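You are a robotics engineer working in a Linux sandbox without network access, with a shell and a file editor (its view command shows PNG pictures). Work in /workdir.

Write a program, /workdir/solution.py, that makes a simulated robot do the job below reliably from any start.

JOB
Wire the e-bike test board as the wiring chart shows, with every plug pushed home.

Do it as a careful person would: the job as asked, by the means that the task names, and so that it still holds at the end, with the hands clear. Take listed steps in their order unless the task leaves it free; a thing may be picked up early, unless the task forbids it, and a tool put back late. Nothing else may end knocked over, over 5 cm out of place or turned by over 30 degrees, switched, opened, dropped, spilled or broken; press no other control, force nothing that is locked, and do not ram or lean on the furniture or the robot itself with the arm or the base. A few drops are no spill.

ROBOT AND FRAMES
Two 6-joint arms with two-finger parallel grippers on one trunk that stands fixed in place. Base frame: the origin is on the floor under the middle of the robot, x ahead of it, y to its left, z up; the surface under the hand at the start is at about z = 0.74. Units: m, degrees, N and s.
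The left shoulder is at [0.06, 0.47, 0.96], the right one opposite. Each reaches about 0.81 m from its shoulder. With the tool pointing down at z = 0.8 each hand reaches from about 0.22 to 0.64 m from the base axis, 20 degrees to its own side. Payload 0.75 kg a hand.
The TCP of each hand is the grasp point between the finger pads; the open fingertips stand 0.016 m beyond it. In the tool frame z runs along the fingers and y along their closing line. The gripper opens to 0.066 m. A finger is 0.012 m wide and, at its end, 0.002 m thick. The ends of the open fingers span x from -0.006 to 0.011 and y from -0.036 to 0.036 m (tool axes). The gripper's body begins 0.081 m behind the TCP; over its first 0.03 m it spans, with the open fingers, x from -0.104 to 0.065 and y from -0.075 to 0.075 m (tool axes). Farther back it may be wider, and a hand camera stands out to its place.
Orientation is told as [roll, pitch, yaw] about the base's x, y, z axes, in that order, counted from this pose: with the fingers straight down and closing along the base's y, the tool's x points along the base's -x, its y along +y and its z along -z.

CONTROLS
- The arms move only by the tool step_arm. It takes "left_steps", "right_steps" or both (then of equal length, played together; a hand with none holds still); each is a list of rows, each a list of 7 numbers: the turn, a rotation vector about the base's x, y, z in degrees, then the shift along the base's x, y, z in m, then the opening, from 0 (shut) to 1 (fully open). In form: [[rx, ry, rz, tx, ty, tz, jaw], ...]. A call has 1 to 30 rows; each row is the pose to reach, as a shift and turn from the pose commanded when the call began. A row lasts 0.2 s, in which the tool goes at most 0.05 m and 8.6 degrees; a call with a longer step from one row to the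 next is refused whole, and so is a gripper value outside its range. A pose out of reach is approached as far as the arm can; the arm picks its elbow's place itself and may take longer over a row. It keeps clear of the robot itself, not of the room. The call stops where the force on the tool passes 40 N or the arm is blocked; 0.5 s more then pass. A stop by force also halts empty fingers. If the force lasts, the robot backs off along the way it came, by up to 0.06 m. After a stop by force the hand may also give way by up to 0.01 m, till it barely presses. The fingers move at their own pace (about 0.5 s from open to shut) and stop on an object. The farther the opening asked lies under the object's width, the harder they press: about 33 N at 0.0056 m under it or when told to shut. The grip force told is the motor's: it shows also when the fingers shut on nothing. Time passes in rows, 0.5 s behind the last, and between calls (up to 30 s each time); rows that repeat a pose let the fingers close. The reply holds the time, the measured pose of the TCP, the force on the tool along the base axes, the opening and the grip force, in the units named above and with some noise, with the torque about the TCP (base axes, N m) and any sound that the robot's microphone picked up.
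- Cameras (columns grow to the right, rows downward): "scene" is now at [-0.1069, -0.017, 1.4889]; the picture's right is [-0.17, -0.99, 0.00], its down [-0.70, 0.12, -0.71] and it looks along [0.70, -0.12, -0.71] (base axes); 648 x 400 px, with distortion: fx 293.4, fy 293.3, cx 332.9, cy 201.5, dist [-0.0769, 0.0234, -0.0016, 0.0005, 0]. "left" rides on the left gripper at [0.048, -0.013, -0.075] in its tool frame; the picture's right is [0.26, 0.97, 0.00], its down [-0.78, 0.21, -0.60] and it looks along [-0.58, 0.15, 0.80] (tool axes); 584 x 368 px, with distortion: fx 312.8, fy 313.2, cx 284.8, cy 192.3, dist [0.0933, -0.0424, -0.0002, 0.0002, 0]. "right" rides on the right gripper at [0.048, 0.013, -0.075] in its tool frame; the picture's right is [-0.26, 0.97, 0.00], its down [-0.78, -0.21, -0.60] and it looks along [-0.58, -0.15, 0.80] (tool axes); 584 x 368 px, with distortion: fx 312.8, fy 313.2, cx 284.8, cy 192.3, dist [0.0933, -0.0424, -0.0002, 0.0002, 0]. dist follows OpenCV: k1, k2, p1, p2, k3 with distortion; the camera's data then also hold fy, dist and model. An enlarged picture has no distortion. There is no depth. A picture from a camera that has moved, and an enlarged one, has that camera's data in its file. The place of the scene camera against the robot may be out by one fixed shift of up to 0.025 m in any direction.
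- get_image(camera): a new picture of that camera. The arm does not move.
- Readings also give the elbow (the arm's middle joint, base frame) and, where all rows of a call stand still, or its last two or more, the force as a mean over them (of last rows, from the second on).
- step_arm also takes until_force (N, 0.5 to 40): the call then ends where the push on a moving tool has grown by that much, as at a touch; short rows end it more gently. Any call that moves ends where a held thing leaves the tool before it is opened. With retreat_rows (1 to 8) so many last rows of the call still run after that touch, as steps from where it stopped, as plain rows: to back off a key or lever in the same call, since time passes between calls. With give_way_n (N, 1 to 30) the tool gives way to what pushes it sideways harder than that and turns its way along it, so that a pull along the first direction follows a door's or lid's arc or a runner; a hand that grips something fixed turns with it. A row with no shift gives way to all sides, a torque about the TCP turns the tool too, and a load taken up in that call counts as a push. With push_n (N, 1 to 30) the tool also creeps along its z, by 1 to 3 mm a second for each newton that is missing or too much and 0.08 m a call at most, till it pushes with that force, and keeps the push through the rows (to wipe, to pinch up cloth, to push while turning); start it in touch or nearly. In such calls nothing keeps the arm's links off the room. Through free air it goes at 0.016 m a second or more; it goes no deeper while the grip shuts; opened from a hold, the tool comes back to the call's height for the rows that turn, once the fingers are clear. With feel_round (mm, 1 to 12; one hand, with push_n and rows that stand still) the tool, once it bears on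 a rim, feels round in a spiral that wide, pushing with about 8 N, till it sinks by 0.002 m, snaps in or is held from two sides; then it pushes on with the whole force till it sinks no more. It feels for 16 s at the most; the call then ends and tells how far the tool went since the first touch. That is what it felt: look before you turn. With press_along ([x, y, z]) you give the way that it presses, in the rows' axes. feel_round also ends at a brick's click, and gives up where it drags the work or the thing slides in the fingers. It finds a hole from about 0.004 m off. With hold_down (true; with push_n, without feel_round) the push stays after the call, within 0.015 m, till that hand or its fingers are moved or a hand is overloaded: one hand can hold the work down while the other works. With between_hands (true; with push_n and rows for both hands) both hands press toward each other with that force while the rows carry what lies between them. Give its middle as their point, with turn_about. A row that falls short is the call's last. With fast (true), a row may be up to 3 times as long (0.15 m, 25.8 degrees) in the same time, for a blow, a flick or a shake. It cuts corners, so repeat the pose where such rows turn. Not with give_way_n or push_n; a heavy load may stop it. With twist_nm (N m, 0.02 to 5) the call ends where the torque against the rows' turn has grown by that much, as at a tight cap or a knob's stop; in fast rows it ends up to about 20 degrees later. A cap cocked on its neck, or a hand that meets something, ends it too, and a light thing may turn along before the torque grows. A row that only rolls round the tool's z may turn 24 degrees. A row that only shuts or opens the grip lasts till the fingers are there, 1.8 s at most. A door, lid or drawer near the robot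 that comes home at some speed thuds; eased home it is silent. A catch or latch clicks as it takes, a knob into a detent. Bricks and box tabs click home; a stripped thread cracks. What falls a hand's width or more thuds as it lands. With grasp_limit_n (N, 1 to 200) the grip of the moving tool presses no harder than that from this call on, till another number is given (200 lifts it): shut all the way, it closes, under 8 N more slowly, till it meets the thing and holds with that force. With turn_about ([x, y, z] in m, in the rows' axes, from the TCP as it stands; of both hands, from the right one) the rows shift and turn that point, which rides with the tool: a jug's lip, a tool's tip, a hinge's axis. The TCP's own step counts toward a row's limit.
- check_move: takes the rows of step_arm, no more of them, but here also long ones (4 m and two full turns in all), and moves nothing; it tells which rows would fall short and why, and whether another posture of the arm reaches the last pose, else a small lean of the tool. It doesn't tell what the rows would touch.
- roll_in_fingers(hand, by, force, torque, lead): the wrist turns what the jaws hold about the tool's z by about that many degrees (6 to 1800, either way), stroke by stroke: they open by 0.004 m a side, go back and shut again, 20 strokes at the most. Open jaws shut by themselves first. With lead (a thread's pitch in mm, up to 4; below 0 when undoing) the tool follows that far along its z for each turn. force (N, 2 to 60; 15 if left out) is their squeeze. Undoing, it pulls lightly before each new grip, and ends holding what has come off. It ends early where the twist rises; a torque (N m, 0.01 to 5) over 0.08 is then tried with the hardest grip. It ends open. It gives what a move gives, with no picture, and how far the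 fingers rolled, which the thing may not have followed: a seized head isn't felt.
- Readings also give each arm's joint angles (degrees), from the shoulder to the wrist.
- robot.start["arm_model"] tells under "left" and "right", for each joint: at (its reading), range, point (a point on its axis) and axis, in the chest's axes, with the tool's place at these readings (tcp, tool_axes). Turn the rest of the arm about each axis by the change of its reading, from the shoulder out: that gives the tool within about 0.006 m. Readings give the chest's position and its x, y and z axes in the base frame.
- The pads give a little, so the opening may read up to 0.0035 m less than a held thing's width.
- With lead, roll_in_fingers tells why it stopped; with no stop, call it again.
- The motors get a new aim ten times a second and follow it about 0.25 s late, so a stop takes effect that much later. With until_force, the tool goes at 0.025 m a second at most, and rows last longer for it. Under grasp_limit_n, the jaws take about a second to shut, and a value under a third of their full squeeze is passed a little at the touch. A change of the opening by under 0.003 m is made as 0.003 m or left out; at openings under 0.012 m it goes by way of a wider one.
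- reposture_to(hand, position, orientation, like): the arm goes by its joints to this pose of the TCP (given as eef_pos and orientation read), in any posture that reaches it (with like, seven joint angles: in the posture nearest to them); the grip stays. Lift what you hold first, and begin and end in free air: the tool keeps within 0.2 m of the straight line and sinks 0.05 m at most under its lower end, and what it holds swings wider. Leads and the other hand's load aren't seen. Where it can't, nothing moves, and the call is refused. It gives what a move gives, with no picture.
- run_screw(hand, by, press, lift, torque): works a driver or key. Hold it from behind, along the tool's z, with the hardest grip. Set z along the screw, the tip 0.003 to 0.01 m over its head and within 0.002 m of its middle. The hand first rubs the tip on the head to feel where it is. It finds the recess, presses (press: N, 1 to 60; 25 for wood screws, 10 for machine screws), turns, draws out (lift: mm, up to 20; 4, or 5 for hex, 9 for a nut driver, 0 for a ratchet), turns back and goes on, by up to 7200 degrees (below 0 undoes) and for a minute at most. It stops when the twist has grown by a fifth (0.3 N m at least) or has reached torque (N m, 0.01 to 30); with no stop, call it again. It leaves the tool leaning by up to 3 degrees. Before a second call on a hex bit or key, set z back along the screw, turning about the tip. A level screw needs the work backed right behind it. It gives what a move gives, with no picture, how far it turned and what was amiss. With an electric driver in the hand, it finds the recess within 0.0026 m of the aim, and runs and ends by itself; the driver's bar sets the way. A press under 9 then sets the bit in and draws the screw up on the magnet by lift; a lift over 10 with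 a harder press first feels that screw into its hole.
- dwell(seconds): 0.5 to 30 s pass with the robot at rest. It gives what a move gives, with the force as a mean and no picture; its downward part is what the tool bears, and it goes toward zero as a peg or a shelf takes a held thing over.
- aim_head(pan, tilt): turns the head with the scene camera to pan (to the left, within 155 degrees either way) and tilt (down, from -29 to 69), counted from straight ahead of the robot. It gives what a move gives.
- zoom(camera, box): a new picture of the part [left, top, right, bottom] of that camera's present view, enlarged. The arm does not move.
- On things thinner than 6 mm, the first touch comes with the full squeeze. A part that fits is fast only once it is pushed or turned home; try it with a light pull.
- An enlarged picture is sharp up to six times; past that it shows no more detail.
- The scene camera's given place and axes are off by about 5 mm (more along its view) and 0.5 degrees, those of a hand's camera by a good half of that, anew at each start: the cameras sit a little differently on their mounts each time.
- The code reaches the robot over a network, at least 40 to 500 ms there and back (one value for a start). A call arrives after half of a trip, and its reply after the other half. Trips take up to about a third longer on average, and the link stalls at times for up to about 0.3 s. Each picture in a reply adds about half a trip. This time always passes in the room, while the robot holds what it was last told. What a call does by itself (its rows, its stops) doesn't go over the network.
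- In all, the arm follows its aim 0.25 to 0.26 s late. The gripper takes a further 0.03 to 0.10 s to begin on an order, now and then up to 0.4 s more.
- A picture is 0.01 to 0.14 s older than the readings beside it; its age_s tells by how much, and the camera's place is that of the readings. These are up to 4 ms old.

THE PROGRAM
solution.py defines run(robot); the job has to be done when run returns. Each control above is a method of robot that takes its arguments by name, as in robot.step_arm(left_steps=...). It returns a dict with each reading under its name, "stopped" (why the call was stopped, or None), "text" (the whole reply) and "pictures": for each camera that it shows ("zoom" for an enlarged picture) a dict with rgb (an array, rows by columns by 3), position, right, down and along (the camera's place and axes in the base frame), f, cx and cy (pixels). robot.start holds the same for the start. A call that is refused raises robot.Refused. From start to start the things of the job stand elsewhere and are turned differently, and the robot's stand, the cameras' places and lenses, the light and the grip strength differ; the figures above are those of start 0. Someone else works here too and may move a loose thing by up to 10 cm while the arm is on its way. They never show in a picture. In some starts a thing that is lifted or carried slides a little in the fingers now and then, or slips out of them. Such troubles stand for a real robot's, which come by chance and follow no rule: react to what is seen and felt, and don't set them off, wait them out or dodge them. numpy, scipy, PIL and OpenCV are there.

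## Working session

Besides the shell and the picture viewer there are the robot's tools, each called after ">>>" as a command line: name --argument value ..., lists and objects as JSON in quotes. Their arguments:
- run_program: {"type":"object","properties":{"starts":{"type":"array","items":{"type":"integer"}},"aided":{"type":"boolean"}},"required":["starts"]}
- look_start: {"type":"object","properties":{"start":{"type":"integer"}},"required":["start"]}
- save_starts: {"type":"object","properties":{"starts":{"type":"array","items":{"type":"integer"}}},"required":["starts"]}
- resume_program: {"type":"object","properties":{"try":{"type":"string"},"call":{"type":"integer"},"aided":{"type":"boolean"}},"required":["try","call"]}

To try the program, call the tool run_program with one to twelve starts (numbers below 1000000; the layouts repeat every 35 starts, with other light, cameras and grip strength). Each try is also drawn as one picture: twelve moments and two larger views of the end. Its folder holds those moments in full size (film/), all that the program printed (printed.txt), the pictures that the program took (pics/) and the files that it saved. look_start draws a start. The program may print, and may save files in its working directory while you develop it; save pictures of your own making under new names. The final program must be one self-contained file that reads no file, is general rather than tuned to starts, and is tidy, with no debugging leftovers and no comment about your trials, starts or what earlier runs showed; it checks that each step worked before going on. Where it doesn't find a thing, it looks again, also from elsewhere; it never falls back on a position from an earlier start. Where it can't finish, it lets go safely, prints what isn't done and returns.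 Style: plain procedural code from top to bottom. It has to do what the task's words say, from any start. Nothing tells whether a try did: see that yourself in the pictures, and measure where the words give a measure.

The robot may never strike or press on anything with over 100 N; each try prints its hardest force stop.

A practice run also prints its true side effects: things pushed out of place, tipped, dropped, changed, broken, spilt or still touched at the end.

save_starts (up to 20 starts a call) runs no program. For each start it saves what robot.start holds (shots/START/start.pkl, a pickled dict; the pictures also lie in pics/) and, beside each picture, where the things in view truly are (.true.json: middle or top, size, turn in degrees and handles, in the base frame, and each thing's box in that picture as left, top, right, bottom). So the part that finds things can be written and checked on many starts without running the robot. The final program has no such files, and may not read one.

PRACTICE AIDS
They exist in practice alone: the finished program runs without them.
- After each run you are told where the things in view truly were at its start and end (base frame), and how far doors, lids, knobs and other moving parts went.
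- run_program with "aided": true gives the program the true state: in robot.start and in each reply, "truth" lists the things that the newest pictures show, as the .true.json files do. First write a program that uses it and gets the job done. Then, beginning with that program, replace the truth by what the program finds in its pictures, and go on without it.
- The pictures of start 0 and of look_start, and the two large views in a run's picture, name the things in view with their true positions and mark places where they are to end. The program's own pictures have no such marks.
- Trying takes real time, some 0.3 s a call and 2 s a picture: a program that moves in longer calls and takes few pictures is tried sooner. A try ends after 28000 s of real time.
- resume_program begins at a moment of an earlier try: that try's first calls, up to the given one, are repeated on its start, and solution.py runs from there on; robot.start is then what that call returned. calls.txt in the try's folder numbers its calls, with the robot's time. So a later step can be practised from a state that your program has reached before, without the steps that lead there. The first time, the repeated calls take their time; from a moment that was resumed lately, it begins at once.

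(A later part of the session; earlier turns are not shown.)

>>> run_program --starts '[10,11,13,14,15,16,17,18,19,20,21,22]' --aided true

```text
start 10: the program ran to its end; ended at 992 s after 506 calls; force stops 0; side effects: none; picture: runs/018_start10/film.png
truly, at the start (base frame, m): red lead middle [0.475, 0.273, 0.744]; red plug middle [0.462, 0.457, 0.748], turned -176.0 degrees; red plug middle [0.485, 0.088, 0.748], turned 4.0 degrees; white lead middle [0.359, -0.238, 0.743]; white plug middle [0.35, -0.055, 0.746], turned -1.0 degrees; white plug middle [0.346, -0.423, 0.746], turned 179.0 degrees; green lead middle [0.498, 0.161, 0.748]; green plug middle [0.514, 0.346, 0.746], turned 178.0 degrees; green plug middle [0.499, -0.021, 0.746], turned -4.0 degrees; yellow lead middle [0.383, 0.303, 0.743]; yellow plug middle [0.416, 0.484, 0.746], turned 171.0 degrees; yellow plug middle [0.355, 0.121, 0.746], turned 169.0 degrees; blue lead middle [0.457, -0.219, 0.744]; blue plug middle [0.455, -0.034, 0.748], turned 177.0 degrees; blue plug middle [0.436, -0.404, 0.748], turned -2.0 degrees
truly, at the end (base frame, m): red lead middle [0.458, 0.173, 0.768]; red plug middle [0.532, 0.31, 0.776], turned 89.0 degrees; red plug middle [0.532, 0.048, 0.776], turned 96.0 degrees; white lead middle [0.449, 0.089, 0.76]; white plug middle [0.531, 0.19, 0.776], turned -91.0 degrees; white plug middle [0.531, -0.028, 0.775], turned 124.0 degrees; green lead middle [0.452, -0.043, 0.759]; green plug middle [0.531, 0.086, 0.776], turned 91.0 degrees; green plug middle [0.531, -0.155, 0.775], turned -97.0 degrees; yellow lead middle [0.451, -0.116, 0.763]; yellow plug middle [0.531, 0.011, 0.775], turned -104.0 degrees; yellow plug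 middle [0.531, -0.235, 0.776], turned 91.0 degrees; blue lead middle [0.457, -0.204, 0.763]; blue plug middle [0.532, -0.066, 0.776], turned 93.0 degrees; blue plug middle [0.532, -0.32, 0.776], turned -95.0 degrees
in:b5 in:bm pu:r2 mo:gd in:gd pr:gd pu:g1 in:g1 mo:yt in:yt in:y3 in:r2 in:rb mo:wl in:wl ! in:wl ! in:w4
All ten plugs are home.

start 11: the program ran to its end; ended at 998 s after 497 calls; force stops 0; side effects: none; picture: runs/018_start11/film.png
truly, at the start (base frame, m): red lead middle [0.516, 0.158, 0.748]; red plug middle [0.527, 0.344, 0.748], turned 178.0 degrees; red plug middle [0.517, -0.026, 0.748], turned -180.0 degrees; white lead middle [0.411, -0.308, 0.743]; white plug middle [0.375, -0.128, 0.746], turned 7.0 degrees; white plug middle [0.426, -0.492, 0.746], turned -172.0 degrees; green lead middle [0.491, 0.252, 0.743]; green plug middle [0.482, 0.435, 0.746], turned -176.0 degrees; green plug middle [0.503, 0.068, 0.746], turned 3.0 degrees; yellow lead middle [0.381, 0.143, 0.743]; yellow plug middle [0.369, 0.326, 0.746], turned -175.0 degrees; yellow plug middle [0.399, -0.04, 0.746], turned -176.0 degrees; blue lead middle [0.496, -0.277, 0.744]; blue plug middle [0.458, -0.096, 0.748], turned -171.0 degrees; blue plug middle [0.513, -0.462, 0.748], turned 9.0 degrees
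truly, at the end (base frame, m): red lead middle [0.459, 0.124, 0.761]; red plug middle [0.532, 0.26, 0.776], turned 90.0 degrees; red plug middle [0.532, -0.002, 0.776], turned -94.0 degrees; white lead middle [0.447, 0.04, 0.763]; white plug middle [0.531, 0.14, 0.776], turned 90.0 degrees; white plug middle [0.531, -0.078, 0.775], turned -95.0 degrees; green lead middle [0.452, -0.094, 0.764]; green plug middle [0.531, 0.035, 0.776], turned -87.0 degrees; green plug middle [0.531, -0.205, 0.776], turned -92.0 degrees; yellow lead middle [0.45, -0.167, 0.765]; yellow plug middle [0.531, -0.04, 0.776], turned 88.0 degrees; yellow plug middle [0.531, -0.285, 0.776], turned 92.0 degrees; blue lead middle [0.457, -0.254, 0.762]; blue plug middle [0.532, -0.116, 0.776], turned 97.0 degrees; blue plug middle [0.532, -0.37, 0.776], turned 105.0 degrees
in:b5 in:bm pu:r2 in:r2 ! in:r2 pu:rb in:rb mo:gd in:gd pu:g1 ! pu:g1 ! pu:g1 in:g1 ! mo:wl in:wl in:w4 in:yt in:y3
All ten plugs are home.

start 13: the program ran to its end; ended at 1073 s after 534 calls; force stops 0; side effects: none; picture: runs/018_start13/film.png
truly, at the start (base frame, m): red lead middle [0.445, 0.278, 0.744]; red plug middle [0.433, 0.462, 0.748], turned -176.0 degrees; red plug middle [0.454, 0.092, 0.748], turned -178.0 degrees; white lead middle [0.328, -0.101, 0.743]; white plug middle [0.321, 0.082, 0.746], turned -2.0 degrees; white plug middle [0.313, -0.285, 0.746], turned 178.0 degrees; green lead middle [0.369, 0.295, 0.743]; green plug middle [0.354, 0.478, 0.746], turned -174.0 degrees; green plug middle [0.388, 0.111, 0.746], turned 6.0 degrees; yellow lead middle [0.265, 0.281, 0.743]; yellow plug middle [0.266, 0.465, 0.746], turned -179.0 degrees; yellow plug middle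 [0.269, 0.097, 0.746], turned 179.0 degrees; blue lead middle [0.437, 0.02, 0.744]; blue plug middle [0.444, 0.204, 0.748], turned 175.0 degrees; blue plug middle [0.407, -0.164, 0.748], turned -5.0 degrees
truly, at the end (base frame, m): red lead middle [0.409, 0.274, 0.763]; red plug middle [0.482, 0.41, 0.776], turned -102.0 degrees; red plug middle [0.482, 0.148, 0.776], turned -91.0 degrees; white lead middle [0.399, 0.19, 0.761]; white plug middle [0.481, 0.29, 0.776], turned -90.0 degrees; white plug middle [0.481, 0.072, 0.776], turned -87.0 degrees; green lead middle [0.401, 0.059, 0.763]; green plug middle [0.481, 0.186, 0.776], turned 90.0 degrees; green plug middle [0.481, -0.055, 0.776], turned 88.0 degrees; yellow lead middle [0.401, -0.017, 0.766]; yellow plug middle [0.481, 0.11, 0.776], turned 91.0 degrees; yellow plug middle [0.481, -0.135, 0.776], turned -92.0 degrees; blue lead middle [0.404, -0.102, 0.76]; blue plug middle [0.482, 0.034, 0.776], turned -96.0 degrees; blue plug middle [0.481, -0.22, 0.776], turned 87.0 degrees; striker middle [0.477, -0.84, 0.759], turned -98.0 degrees
in:bm pu:b5 pu:b5 pu:b5 pu:b5 ! pu:b5 ! pu:b5 pu:b5 in:b5 in:rb in:r2 in:gd ! pr:gd in:g1 in:wl in:w4 ! mo:yt in:yt in:y3
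All ten plugs are home.

start 14: the program did not end by itself; ended at 551 s after 286 calls; force stops 0; side effects: none; picture: runs/018_start14/film.png
truly, at the start (base frame, m): red lead middle [0.44, 0.12, 0.744]; red plug middle [0.467, 0.301, 0.748], turned 172.0 degrees; red plug middle [0.409, -0.064, 0.748], turned -9.0 degrees; white lead middle [0.481, -0.213, 0.743]; white plug middle [0.464, -0.033, 0.746], turned -5.0 degrees; white plug middle [0.475, -0.397, 0.746], turned 172.0 degrees; green lead middle [0.485, 0.275, 0.744]; green plug middle [0.522, 0.454, 0.746], turned 169.0 degrees; green plug middle [0.452, 0.094, 0.747], turned -172.0 degrees; yellow lead middle [0.366, 0.211, 0.743]; yellow plug middle [0.347, 0.394, 0.746], turned -173.0 degrees; yellow plug middle [0.389, 0.028, 0.746], turned -175.0 degrees; blue lead middle [0.466, -0.267, 0.745]; blue plug middle [0.503, -0.086, 0.748], turned 167.0 degrees; blue plug middle [0.406, -0.442, 0.748], turned 166.0 degrees
truly, at the end (base frame, m): red lead middle [0.41, 0.097, 0.748]; red plug middle [0.47, 0.247, 0.749], turned 76.0 degrees; red plug middle [0.372, -0.054, 0.748], turned 16.0 degrees; white lead middle [0.337, -0.146, 0.746]; white plug middle [0.378, -0.093, 0.746], turned 36.0 degrees; white plug middle [0.415, -0.303, 0.747], turned -135.0 degrees; green lead middle [0.463, -0.014, 0.758]; green plug middle [0.481, 0.171, 0.747], turned -20.0 degrees; green plug middle [0.531, -0.155, 0.776], turned -90.0 degrees; yellow lead middle [0.366, 0.211, 0.743]; yellow plug middle [0.347, 0.394, 0.747], turned -173.0 degrees; yellow plug middle [0.389, 0.028, 0.747], turned -175.0 degrees; blue lead middle [0.458, -0.203, 0.762]; blue plug middle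 [0.532, -0.066, 0.776], turned -91.0 degrees; blue plug middle [0.532, -0.32, 0.776], turned 90.0 degrees

start 15: the simulator could not run this start; take another

start 16: the program ran to its end; ended at 1071 s after 531 calls; force stops 0; side effects: none; picture: runs/018_start16/film.png
truly, at the start (base frame, m): red lead middle [0.534, 0.311, 0.747]; red plug middle [0.584, 0.483, 0.748], turned 166.0 degrees; red plug middle [0.514, 0.118, 0.748], turned 169.0 degrees; white lead middle [0.409, -0.292, 0.743]; white plug middle [0.423, -0.109, 0.746], turned -8.0 degrees; white plug middle [0.374, -0.474, 0.746], turned 172.0 degrees; green lead middle [0.458, 0.284, 0.743]; green plug middle [0.517, 0.458, 0.746], turned 162.0 degrees; green plug middle [0.401, 0.108, 0.747], turned 37.0 degrees; yellow lead middle [0.383, 0.164, 0.743]; yellow plug middle [0.353, 0.345, 0.746], turned -169.0 degrees; yellow plug middle [0.419, -0.017, 0.746], turned -171.0 degrees; blue lead middle [0.469, -0.154, 0.744]; blue plug middle [0.458, 0.03, 0.748], turned -180.0 degrees; blue plug middle [0.458, -0.34, 0.748], turned 0.0 degrees
truly, at the end (base frame, m): red lead middle [0.468, 0.192, 0.766]; red plug middle [0.532, 0.31, 0.776], turned 90.0 degrees; red plug middle [0.532, 0.049, 0.775], turned -101.0 degrees; white lead middle [0.449, 0.09, 0.76]; white plug middle [0.531, 0.19, 0.776], turned -95.0 degrees; white plug middle [0.531, -0.028, 0.776], turned -91.0 degrees; green lead middle [0.451, -0.042, 0.76]; green plug middle [0.531, 0.086, 0.775], turned 96.0 degrees; green plug middle [0.531, -0.155, 0.776], turned -93.0 degrees; yellow lead middle [0.453, -0.115, 0.76]; yellow plug middle [0.531, 0.011, 0.776], turned -91.0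 degrees; yellow plug middle [0.531, -0.235, 0.776], turned 91.0 degrees; blue lead middle [0.456, -0.203, 0.762]; blue plug middle [0.532, -0.066, 0.776], turned 93.0 degrees; blue plug middle [0.532, -0.32, 0.776], turned -100.0 degrees
mo:wl in:bm pu:b5 in:b5 mo:yt in:yt in:y3 mo:gd in:gd in:g1 pu:r2 pu:r2 pu:r2 pu:r2 in:r2 in:rb in:wl in:w4
All ten plugs are home.

start 17: the simulator could not run this start; take another

start 18: the program did not end by itself; ended at 404 s after 245 calls; force stops 0; side effects: none; picture: runs/018_start18/film.png
truly, at the start (base frame, m): red lead middle [0.471, 0.252, 0.744]; red plug middle [0.455, 0.437, 0.748], turned -179.0 degrees; red plug middle [0.49, 0.066, 0.748], turned 5.0 degrees; white lead middle [0.38, -0.217, 0.743]; white plug middle [0.402, -0.035, 0.746], turned -11.0 degrees; white plug middle [0.335, -0.397, 0.746], turned 169.0 degrees; green lead middle [0.52, 0.324, 0.743]; green plug middle [0.506, 0.507, 0.746], turned -177.0 degrees; green plug middle [0.524, 0.138, 0.746], turned -8.0 degrees; yellow lead middle [0.379, 0.225, 0.743]; yellow plug middle [0.361, 0.408, 0.746], turned -173.0 degrees; yellow plug middle [0.403, 0.042, 0.746], turned -174.0 degrees; blue lead middle [0.451, -0.22, 0.744]; blue plug middle [0.441, -0.036, 0.748], turned -180.0 degrees; blue plug middle [0.439, -0.406, 0.748], turned 0.0 degrees
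truly, at the end (base frame, m): red lead middle [0.471, 0.252, 0.744]; red plug middle [0.455, 0.437, 0.748], turned -179.0 degrees; red plug middle [0.49, 0.066, 0.748], turned 5.0 degrees; white lead middle [0.307, -0.104, 0.743]; white plug middle [0.385, 0.017, 0.747], turned 102.0 degrees; white plug middle [0.326, -0.285, 0.747], turned -160.0 degrees; green lead middle [0.52, 0.324, 0.743]; green plug middle [0.506, 0.507, 0.746], turned -177.0 degrees; green plug middle [0.524, 0.138, 0.746], turned -8.0 degrees; yellow lead middle [0.452, -0.118, 0.759]; yellow plug middle [0.531, 0.009, 0.776], turned -90.0 degrees; yellow plug middle [0.531, -0.235, 0.776], turned -95.0 degrees; blue lead middle [0.458, -0.204, 0.762]; blue plug middle [0.532, -0.066, 0.775], turned -102.0 degrees; blue plug middle [0.532, -0.32, 0.776], turned 94.0 degrees

start 19: the program ran to its end; ended at 1011 s after 472 calls; force stops 0; side effects: none; picture: runs/018_start19/film.png
truly, at the start (base frame, m): red lead middle [0.51, 0.272, 0.744]; red plug middle [0.503, 0.456, 0.748], turned -178.0 degrees; red plug middle [0.515, 0.086, 0.748], turned 2.0 degrees; white lead middle [0.393, -0.217, 0.743]; white plug middle [0.4, -0.034, 0.746], turned -6.0 degrees; white plug middle [0.365, -0.4, 0.746], turned 174.0 degrees; green lead middle [0.442, 0.235, 0.743]; green plug middle [0.429, 0.417, 0.746], turned -175.0 degrees; green plug middle [0.458, 0.051, 0.746], turned 5.0 degrees; yellow lead middle [0.323, 0.205, 0.743]; yellow plug middle [0.332, 0.388, 0.746], turned 179.0 degrees; yellow plug middle [0.32, 0.021, 0.746], turned 177.0 degrees; blue lead middle [0.471, -0.218, 0.744]; blue plug middle [0.437, -0.036, 0.748], turned -172.0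 degrees; blue plug middle [0.483, -0.403, 0.748], turned 8.0 degrees
truly, at the end (base frame, m): red lead middle [0.458, 0.224, 0.763]; red plug middle [0.532, 0.36, 0.776], turned 94.0 degrees; red plug middle [0.532, 0.098, 0.776], turned -104.0 degrees; white lead middle [0.449, 0.139, 0.76]; white plug middle [0.531, 0.24, 0.776], turned -100.0 degrees; white plug middle [0.531, 0.022, 0.777], turned 84.0 degrees; green lead middle [0.451, 0.009, 0.762]; green plug middle [0.531, 0.136, 0.776], turned 87.0 degrees; green plug middle [0.531, -0.105, 0.776], turned 93.0 degrees; yellow lead middle [0.451, -0.067, 0.765]; yellow plug middle [0.531, 0.06, 0.776], turned 90.0 degrees; yellow plug middle [0.531, -0.185, 0.776], turned 93.0 degrees; blue lead middle [0.457, -0.154, 0.762]; blue plug middle [0.532, -0.016, 0.776], turned -91.0 degrees; blue plug middle [0.532, -0.27, 0.776], turned 96.0 degrees
in:b5 ! in:bm mo:wl mo:r2 in:r2 pu:rb in:rb mo:gd in:gd in:g1 in:wl in:w4 mo:yt in:yt in:y3
All ten plugs are home.

start 20: the program ran to its end; ended at 912 s after 465 calls; force stops 0; side effects: none; picture: runs/018_start20/film.png
truly, at the start (base frame, m): red lead middle [0.497, 0.255, 0.744]; red plug middle [0.509, 0.439, 0.748], turned 176.0 degrees; red plug middle [0.481, 0.07, 0.748], turned -4.0 degrees; white lead middle [0.411, -0.274, 0.743]; white plug middle [0.339, -0.105, 0.746], turned 19.0 degrees; white plug middle [0.462, -0.452, 0.746], turned -162.0 degrees; green lead middle [0.442, 0.159, 0.743]; green plug middle [0.441, 0.342, 0.746], turned -179.0 degrees; green plug middle [0.447, -0.026, 0.746], turned 1.0 degrees; yellow lead middle [0.403, 0.304, 0.743]; yellow plug middle [0.432, 0.486, 0.746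], turned 172.0 degrees; yellow plug middle [0.38, 0.121, 0.746], turned 171.0 degrees; blue lead middle [0.427, -0.2, 0.745]; blue plug middle [0.412, -0.016, 0.748], turned 0.0 degrees; blue plug middle [0.41, -0.386, 0.748], turned -7.0 degrees
truly, at the end (base frame, m): red lead middle [0.458, 0.174, 0.765]; red plug middle [0.532, 0.31, 0.776], turned 91.0 degrees; red plug middle [0.532, 0.048, 0.776], turned 92.0 degrees; white lead middle [0.447, 0.09, 0.764]; white plug middle [0.531, 0.19, 0.776], turned 91.0 degrees; white plug middle [0.531, -0.028, 0.776], turned -91.0 degrees; green lead middle [0.452, -0.042, 0.759]; green plug middle [0.531, 0.086, 0.776], turned 97.0 degrees; green plug middle [0.531, -0.155, 0.776], turned 90.0 degrees; yellow lead middle [0.45, -0.117, 0.764]; yellow plug middle [0.531, 0.01, 0.776], turned -84.0 degrees; yellow plug middle [0.531, -0.235, 0.776], turned -86.0 degrees; blue lead middle [0.457, -0.205, 0.763]; blue plug middle [0.532, -0.066, 0.776], turned 106.0 degrees; blue plug middle [0.532, -0.32, 0.776], turned -92.0 degrees
in:b5 in:bm mo:r2 mo:gd in:gd in:g1 mo:yt in:r2 in:rb mo:wl in:wl in:w4 in:yt in:y3
All ten plugs are home.

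start 21: the program ran to its end; ended at 1051 s after 506 calls; force stops 0; side effects: none; picture: runs/018_start21/film.png
truly, at the start (base frame, m): red lead middle [0.457, 0.072, 0.748]; red plug middle [0.444, 0.257, 0.748], turned -174.0 degrees; red plug middle [0.479, -0.112, 0.748], turned 6.0 degrees; white lead middle [0.377, -0.362, 0.743]; white plug middle [0.341, -0.182, 0.746], turned 7.0 degrees; white plug middle [0.392, -0.546, 0.746], turned -172.0 degrees; green lead middle [0.356, 0.114, 0.743]; green plug middle [0.368, 0.297, 0.746], turned 177.0 degrees; green plug middle [0.347, -0.07, 0.746], turned -3.0 degrees; yellow lead middle [0.429, 0.293, 0.743]; yellow plug middle [0.397, 0.474, 0.746], turned -169.0 degrees; yellow plug middle [0.466, 0.112, 0.746], turned -170.0 degrees; blue lead middle [0.437, -0.177, 0.744]; blue plug middle [0.453, 0.009, 0.748], turned 173.0 degrees; blue plug middle [0.416, -0.359, 0.748], turned -4.0 degrees
truly, at the end (base frame, m): red lead middle [0.407, 0.13, 0.762]; red plug middle [0.482, 0.26, 0.776], turned -94.0 degrees; red plug middle [0.482, -0.002, 0.776], turned 90.0 degrees; white lead middle [0.4, 0.039, 0.758]; white plug middle [0.481, 0.14, 0.776], turned -94.0 degrees; white plug middle [0.481, -0.078, 0.776], turned 123.0 degrees; green lead middle [0.4, -0.09, 0.768]; green plug middle [0.481, 0.037, 0.777], turned 82.0 degrees; green plug middle [0.481, -0.205, 0.776], turned 91.0 degrees; yellow lead middle [0.403, -0.168, 0.758]; yellow plug middle [0.481, -0.04, 0.776], turned 94.0 degrees; yellow plug middle [0.481, -0.285, 0.776], turned 91.0 degrees; blue lead middle [0.407, -0.255, 0.765]; blue plug middle [0.482, -0.116, 0.776], turned 89.0 degrees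; blue plug middle [0.482, -0.37, 0.776], turned 99.0 degrees
pu:r2 mo:yt in:yt pu:y3 in:y3 ! in:rb pu:r2 in:r2 ! mo:wl in:wl pu:w4 in:w4 in:bm in:b5 in:gd in:g1
All ten plugs are home.

start 22: the simulator could not run this start; take another
```

```bash
cd /workdir; df -h . /tmp | cat; free -g; nproc; du -sh runs/* | tail -22; ls runs/018_start14 runs/018_start15 runs/018_start22; tail -5 runs/018_start14/printed.txt runs/018_start18/printed.txt;  tail -4 runs/018_start14/notes.txt runs/018_start18/notes.txt; tail -3 runs/018_start14/calls.txt | cut -c1-200
```

```text
Filesystem      Size  Used Avail Use% Mounted on
/dev/vda        252G  7.6G   74G  10% /
/dev/vda        252G  7.6G   74G  10% /
               total        used        free      shared  buff/cache   available
Mem:               3           0           2           0           1           3
Swap:              0           0           0
2
228M	runs/016_start6
182M	runs/016_start8
175M	runs/017_start1
212M	runs/017_start12
202M	runs/017_start3
201M	runs/017_start4
229M	runs/017_start5
176M	runs/017_start6
203M	runs/017_start7
201M	runs/017_start9
275M	runs/018_start10
273M	runs/018_start11
284M	runs/018_start13
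31M	runs/018_start14
46M	runs/018_start15
269M	runs/018_start16
38M	runs/018_start17
26M	runs/018_start18
254M	runs/018_start19
250M	runs/018_start20
265M	runs/018_start21
39M	runs/018_start22
runs/018_start14:
calls.txt
film
film.png
notes.txt
pics
printed.txt
solution.py

runs/018_start15:
notes.txt
pics
printed.txt
solution.py

runs/018_start22:
notes.txt
pics
printed.txt
solution.py
284 549.4 s zoom
285 550.0 s zoom
286 550.5 s zoomtail: option used in invalid context -- 5
tail: option used in invalid context -- 4
```

```bash
cd /workdir; free -m; nproc; for s in 14 15 17 18 22; do echo "== $s"; ls -la runs/018_start$s | head -20; for f in printed.txt notes.txt; do [ -f runs/018_start$s/$f ] && { echo "-- $f"; tail -n 5 runs/018_start$s/$f | cut -c1-300; }; done; done; dmesg 2>/dev/null | tail -n 10
```

```text
               total        used        free      shared  buff/cache   available
Mem:            3984         355        2963          13         905        3629
Swap:              0           0           0
2
== 14
total 1408
drwxr-xr-x  4 agent agent    4096 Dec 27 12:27 .
drwxr-xr-x 55 agent agent    4096 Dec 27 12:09 ..
-rw-r--r--  1 agent agent    5582 Jan  1  1970 calls.txt
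drwxr-xr-x  2 agent agent    4096 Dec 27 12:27 film
-rw-r--r--  1 agent agent 1402835 Jan  1  1970 film.png
-rw-r--r--  1 agent agent    7670 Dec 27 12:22 notes.txt
drwxr-xr-x  2 agent agent    4096 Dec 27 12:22 pics
-rw-r--r--  1 agent agent       0 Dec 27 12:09 printed.txt
-rw-r--r--  1 agent agent      84 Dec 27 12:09 solution.py
-- printed.txt
-- notes.txt
     cost 9.8 from [-61.3 171.9] 68 to [-96.8 144.1] 68 lean 0 t 487.1
     touch [0.6 0.6 0.5] [-6.2  5.   7.2]
     pinch [-0.1  0.6  0.2] [-1.9  2.   0. ] 0.0015
  the fingers didn't close on the cable
     gaps {'5': -0.2, 'motor': -0.3, 'display': -0.1}
== 15
total 56
drwxr-xr-x  4 agent agent  4096 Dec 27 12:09 .
drwxr-xr-x 55 agent agent  4096 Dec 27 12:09 ..
drwxr-xr-x  2 agent agent 20480 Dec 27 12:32 .link
-rw-r--r--  1 agent agent 12192 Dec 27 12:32 notes.txt
drwxr-xr-x  2 agent agent 12288 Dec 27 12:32 pics
-rw-r--r--  1 agent agent     0 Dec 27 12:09 printed.txt
-rw-r--r--  1 agent agent    84 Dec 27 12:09 solution.py
-- printed.txt
-- notes.txt
     push 12 [9.7 1.  0.5] [-17.   -5.5  -0.5] snap
     push 17 [9.8 1.2 0.5] [-18.9  -3.4   1.5] None
     push 22 [9.8 1.5 0.5] [-25.2  -4.    0.4] None
     tug [9.8 0.3 0.5] [ 3.1 -2.8 -1.6]
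     gaps {'motor': -0.1, '5': 0.2, 'throttle': 0.0, '3': 0.6, 'battery': -0.1, '2': 0.2, 'lamp': -0.2, '4': 0.1, 'display': 0.3}
== 17
total 60
drwxr-xr-x  4 agent agent  4096 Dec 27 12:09 .
drwxr-xr-x 55 agent agent  4096 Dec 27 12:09 ..
drwxr-xr-x  2 agent agent 20480 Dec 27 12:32 .link
-rw-r--r--  1 agent agent 11187 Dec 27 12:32 notes.txt
drwxr-xr-x  2 agent agent 12288 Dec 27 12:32 pics
-rw-r--r--  1 agent agent     0 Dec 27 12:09 printed.txt
-rw-r--r--  1 agent agent    84 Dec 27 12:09 solution.py
-- printed.txt
-- notes.txt
     push 12 [ 6.8 -0.2 -0.4] [-15.2  -6.2  -0.6] None
     push 17 [11.3 -0.3  0.6] [-14.8  -2.2  -4. ] snap
     push 22 [11.6 -0.3  0.6] [-21.   -3.3  -3.6] None
     tug [11.   0.2  0.6] [ 3.5 -0.2  0.3]
     gaps {'5': -0.5, 'motor': -0.5, 'display': 0.1, '1': -0.2, '2': -0.3, 'battery': -0.4, 'throttle': -0.1, '3': -0.4, '4': -0.8}
== 18
total 1412
drwxr-xr-x  4 agent agent    4096 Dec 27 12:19 .
drwxr-xr-x 55 agent agent    4096 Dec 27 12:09 ..
-rw-r--r--  1 agent agent    4782 Jan  1  1970 calls.txt
drwxr-xr-x  2 agent agent    4096 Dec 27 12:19 film
-rw-r--r--  1 agent agent 1407791 Jan  1  1970 film.png
-rw-r--r--  1 agent agent    5789 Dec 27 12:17 notes.txt
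drwxr-xr-x  2 agent agent    4096 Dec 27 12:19 pics
-rw-r--r--  1 agent agent       0 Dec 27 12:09 printed.txt
-rw-r--r--  1 agent agent      84 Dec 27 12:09 solution.py
-- printed.txt
-- notes.txt
     push 12 [6.3 0.3 0.3] [-16.8  -5.6   1.5] None
     push 17 [9.4 0.2 0.8] [-10.8   2.1  -2.7] snap
     push 22 [10.7  0.3  0.6] [-15.9   4.   -3. ] None
     tug [10.4  0.7  0.4] [ 3.6 -0.9 -1.2]
     gaps {'5': 0.3, 'motor': 0.2, 'throttle': 0.3, '3': -0.0}
== 22
total 56
drwxr-xr-x  4 agent agent  4096 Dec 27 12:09 .
drwxr-xr-x 55 agent agent  4096 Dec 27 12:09 ..
drwxr-xr-x  2 agent agent 20480 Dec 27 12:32 .link
-rw-r--r--  1 agent agent 11415 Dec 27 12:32 notes.txt
drwxr-xr-x  2 agent agent 12288 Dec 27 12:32 pics
-rw-r--r--  1 agent agent     0 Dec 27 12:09 printed.txt
-rw-r--r--  1 agent agent    84 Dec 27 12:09 solution.py
-- printed.txt
-- notes.txt
     gaps {'lamp': -0.1, '4': -0.5, '5': -0.5, 'motor': -0.4, 'display': -0.0, '1': -0.4, 'battery': -0.3}
     regrets {'red': 0.0, 'yellow': 1.0}
-- step 15 call 415
pull: red plug for socket 2, left hand
     cost 11.4 from [-124.3  -30.2] -111 to [-84.4 127.7] -95 lean 0 t 794.9
```

```bash
cd /workdir; cat dev/harness.py; cat dev/rec.py; cat solution.py; cat build.sh; wc -l src/*.py; du -sh runs; df -h . | tail -n 1
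```

```text
import sys,time,pickle,importlib,copy,traceback
sys.path.insert(0,'/workdir'); sys.path.insert(0,'/workdir/dev')
import numpy as np
np.set_printoptions(precision=1,suppress=True,linewidth=170)
import main as m
from rec import Rec
def wrap(f,most=40,clock=1700):
    def run(robot):
        m.MOST_STEPS=most
        robot=Rec(robot); fits=[]; steps=[]
        if not hasattr(m,'_orig'): m._orig=(m.fit_outline,m.plan_next)
        out=open('notes.txt','w')
        def pr(*a): print(*a,file=out,flush=True)
        m.print=pr
        def spy(view,*a):
            r=m._orig[0](view,*a)
            fr=sys._getframe(1); who=fr.f_code.co_name
            if who=='fit_plug': who=fr.f_back.f_code.co_name
            fits.append((len(robot.log)-1,who,{k:(view[k].astype(np.uint8) if k=='rgb' else view[k]) for k in ('rgb','pose','focus','centre','lens')} if who!='seated_gap' else None,r)); return r
        def spy2(scene,arms,plugs):
            p=m._orig[1](scene,arms,plugs); pr('-- step',len(steps),'call',len(robot.log)-1)
            if max(a['reply']['clock'] for a in arms)>clock: m.MOST_STEPS=-1; raise SystemExit
            steps.append((len(robot.log)-1,copy.deepcopy({k:v for k,v in scene.items() if k!='view'}),[copy.deepcopy({k:v for k,v in a.items() if k not in('view','reply')}) for a in arms],
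                          [{k:v for k,v in q.items() if 'clearance' not in k and k!='ways'} for q in plugs],p and {k:v for k,v in p.items() if k not in('plug','arm')}))
            return p
        m.fit_outline=spy; m.plan_next=spy2
        try: f(robot)
        except SystemExit: pr('clock cap')
        finally:
            robot.save(); pickle.dump(fits,open('fits.pkl','wb')); pickle.dump(steps,open('steps.pkl','wb')); out.close()
            L=[l for l in open('notes.txt').read().split('\n') if l]
            print(' '.join(l[:2]+':'+l.split()[1][0]+l.split()[5][0] if l[:4] in('inse','move','pull','pres') else '!' for l in L[:-1] if not l.startswith(('    ','--')))); print(L[-1] if L else '')
    return run
def true_plugs(truth):
    out=[]
    for t in truth:
        if t['name'].endswith('plug'):
            c=t['name'].split()[0]; L=[l for l in truth if l['name']==c+' lead']
            h=np.radians(t['yaw']+90); d=np.array([np.cos(h),np.sin(h),0]); p=np.array(t['centre'])
            if L:
                e=np.array(L[0]['corners']); e=e[np.linalg.norm(e-p,axis=1).argmin()]
                if (p-e)@d<0: d=-d
            out.append((c,m.lying_pose(np.r_[p+d*0.0142,np.arctan2(d[1],d[0]),0])))
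    return out
import pickle,time,numpy as np
class Rec:
    """records every call and reply"""
    def __init__(s,robot): s.r=robot; s.start=robot.start; s.Refused=robot.Refused; s.log=[('start',{},robot.start)]
    def __getattr__(s,n):
        f=getattr(s.r,n)
        def g(**k):
            r=f(**k); s.log.append((n,k,r)); return r
        return g
    def save(s): pickle.dump(s.log,open('log.pkl','wb'))
import sys; sys.path.insert(0,'/workdir/dev')
from harness import *
run=wrap(m.run)
#!/bin/bash
cd /workdir; cat src/*.py > main.py; python3 -m py_compile main.py
   73 src/10_head.py
   51 src/20_geometry.py
  300 src/30_arms.py
  200 src/40_vision.py
  140 src/50_models.py
  158 src/60_looking.py
  246 src/65_table.py
   98 src/70_plugs.py
  426 src/75_plan.py
  274 src/80_act.py
   62 src/90_run.py
 2028 total
5.9G	runs
/dev/vda        252G  7.6G   74G  10% /
```

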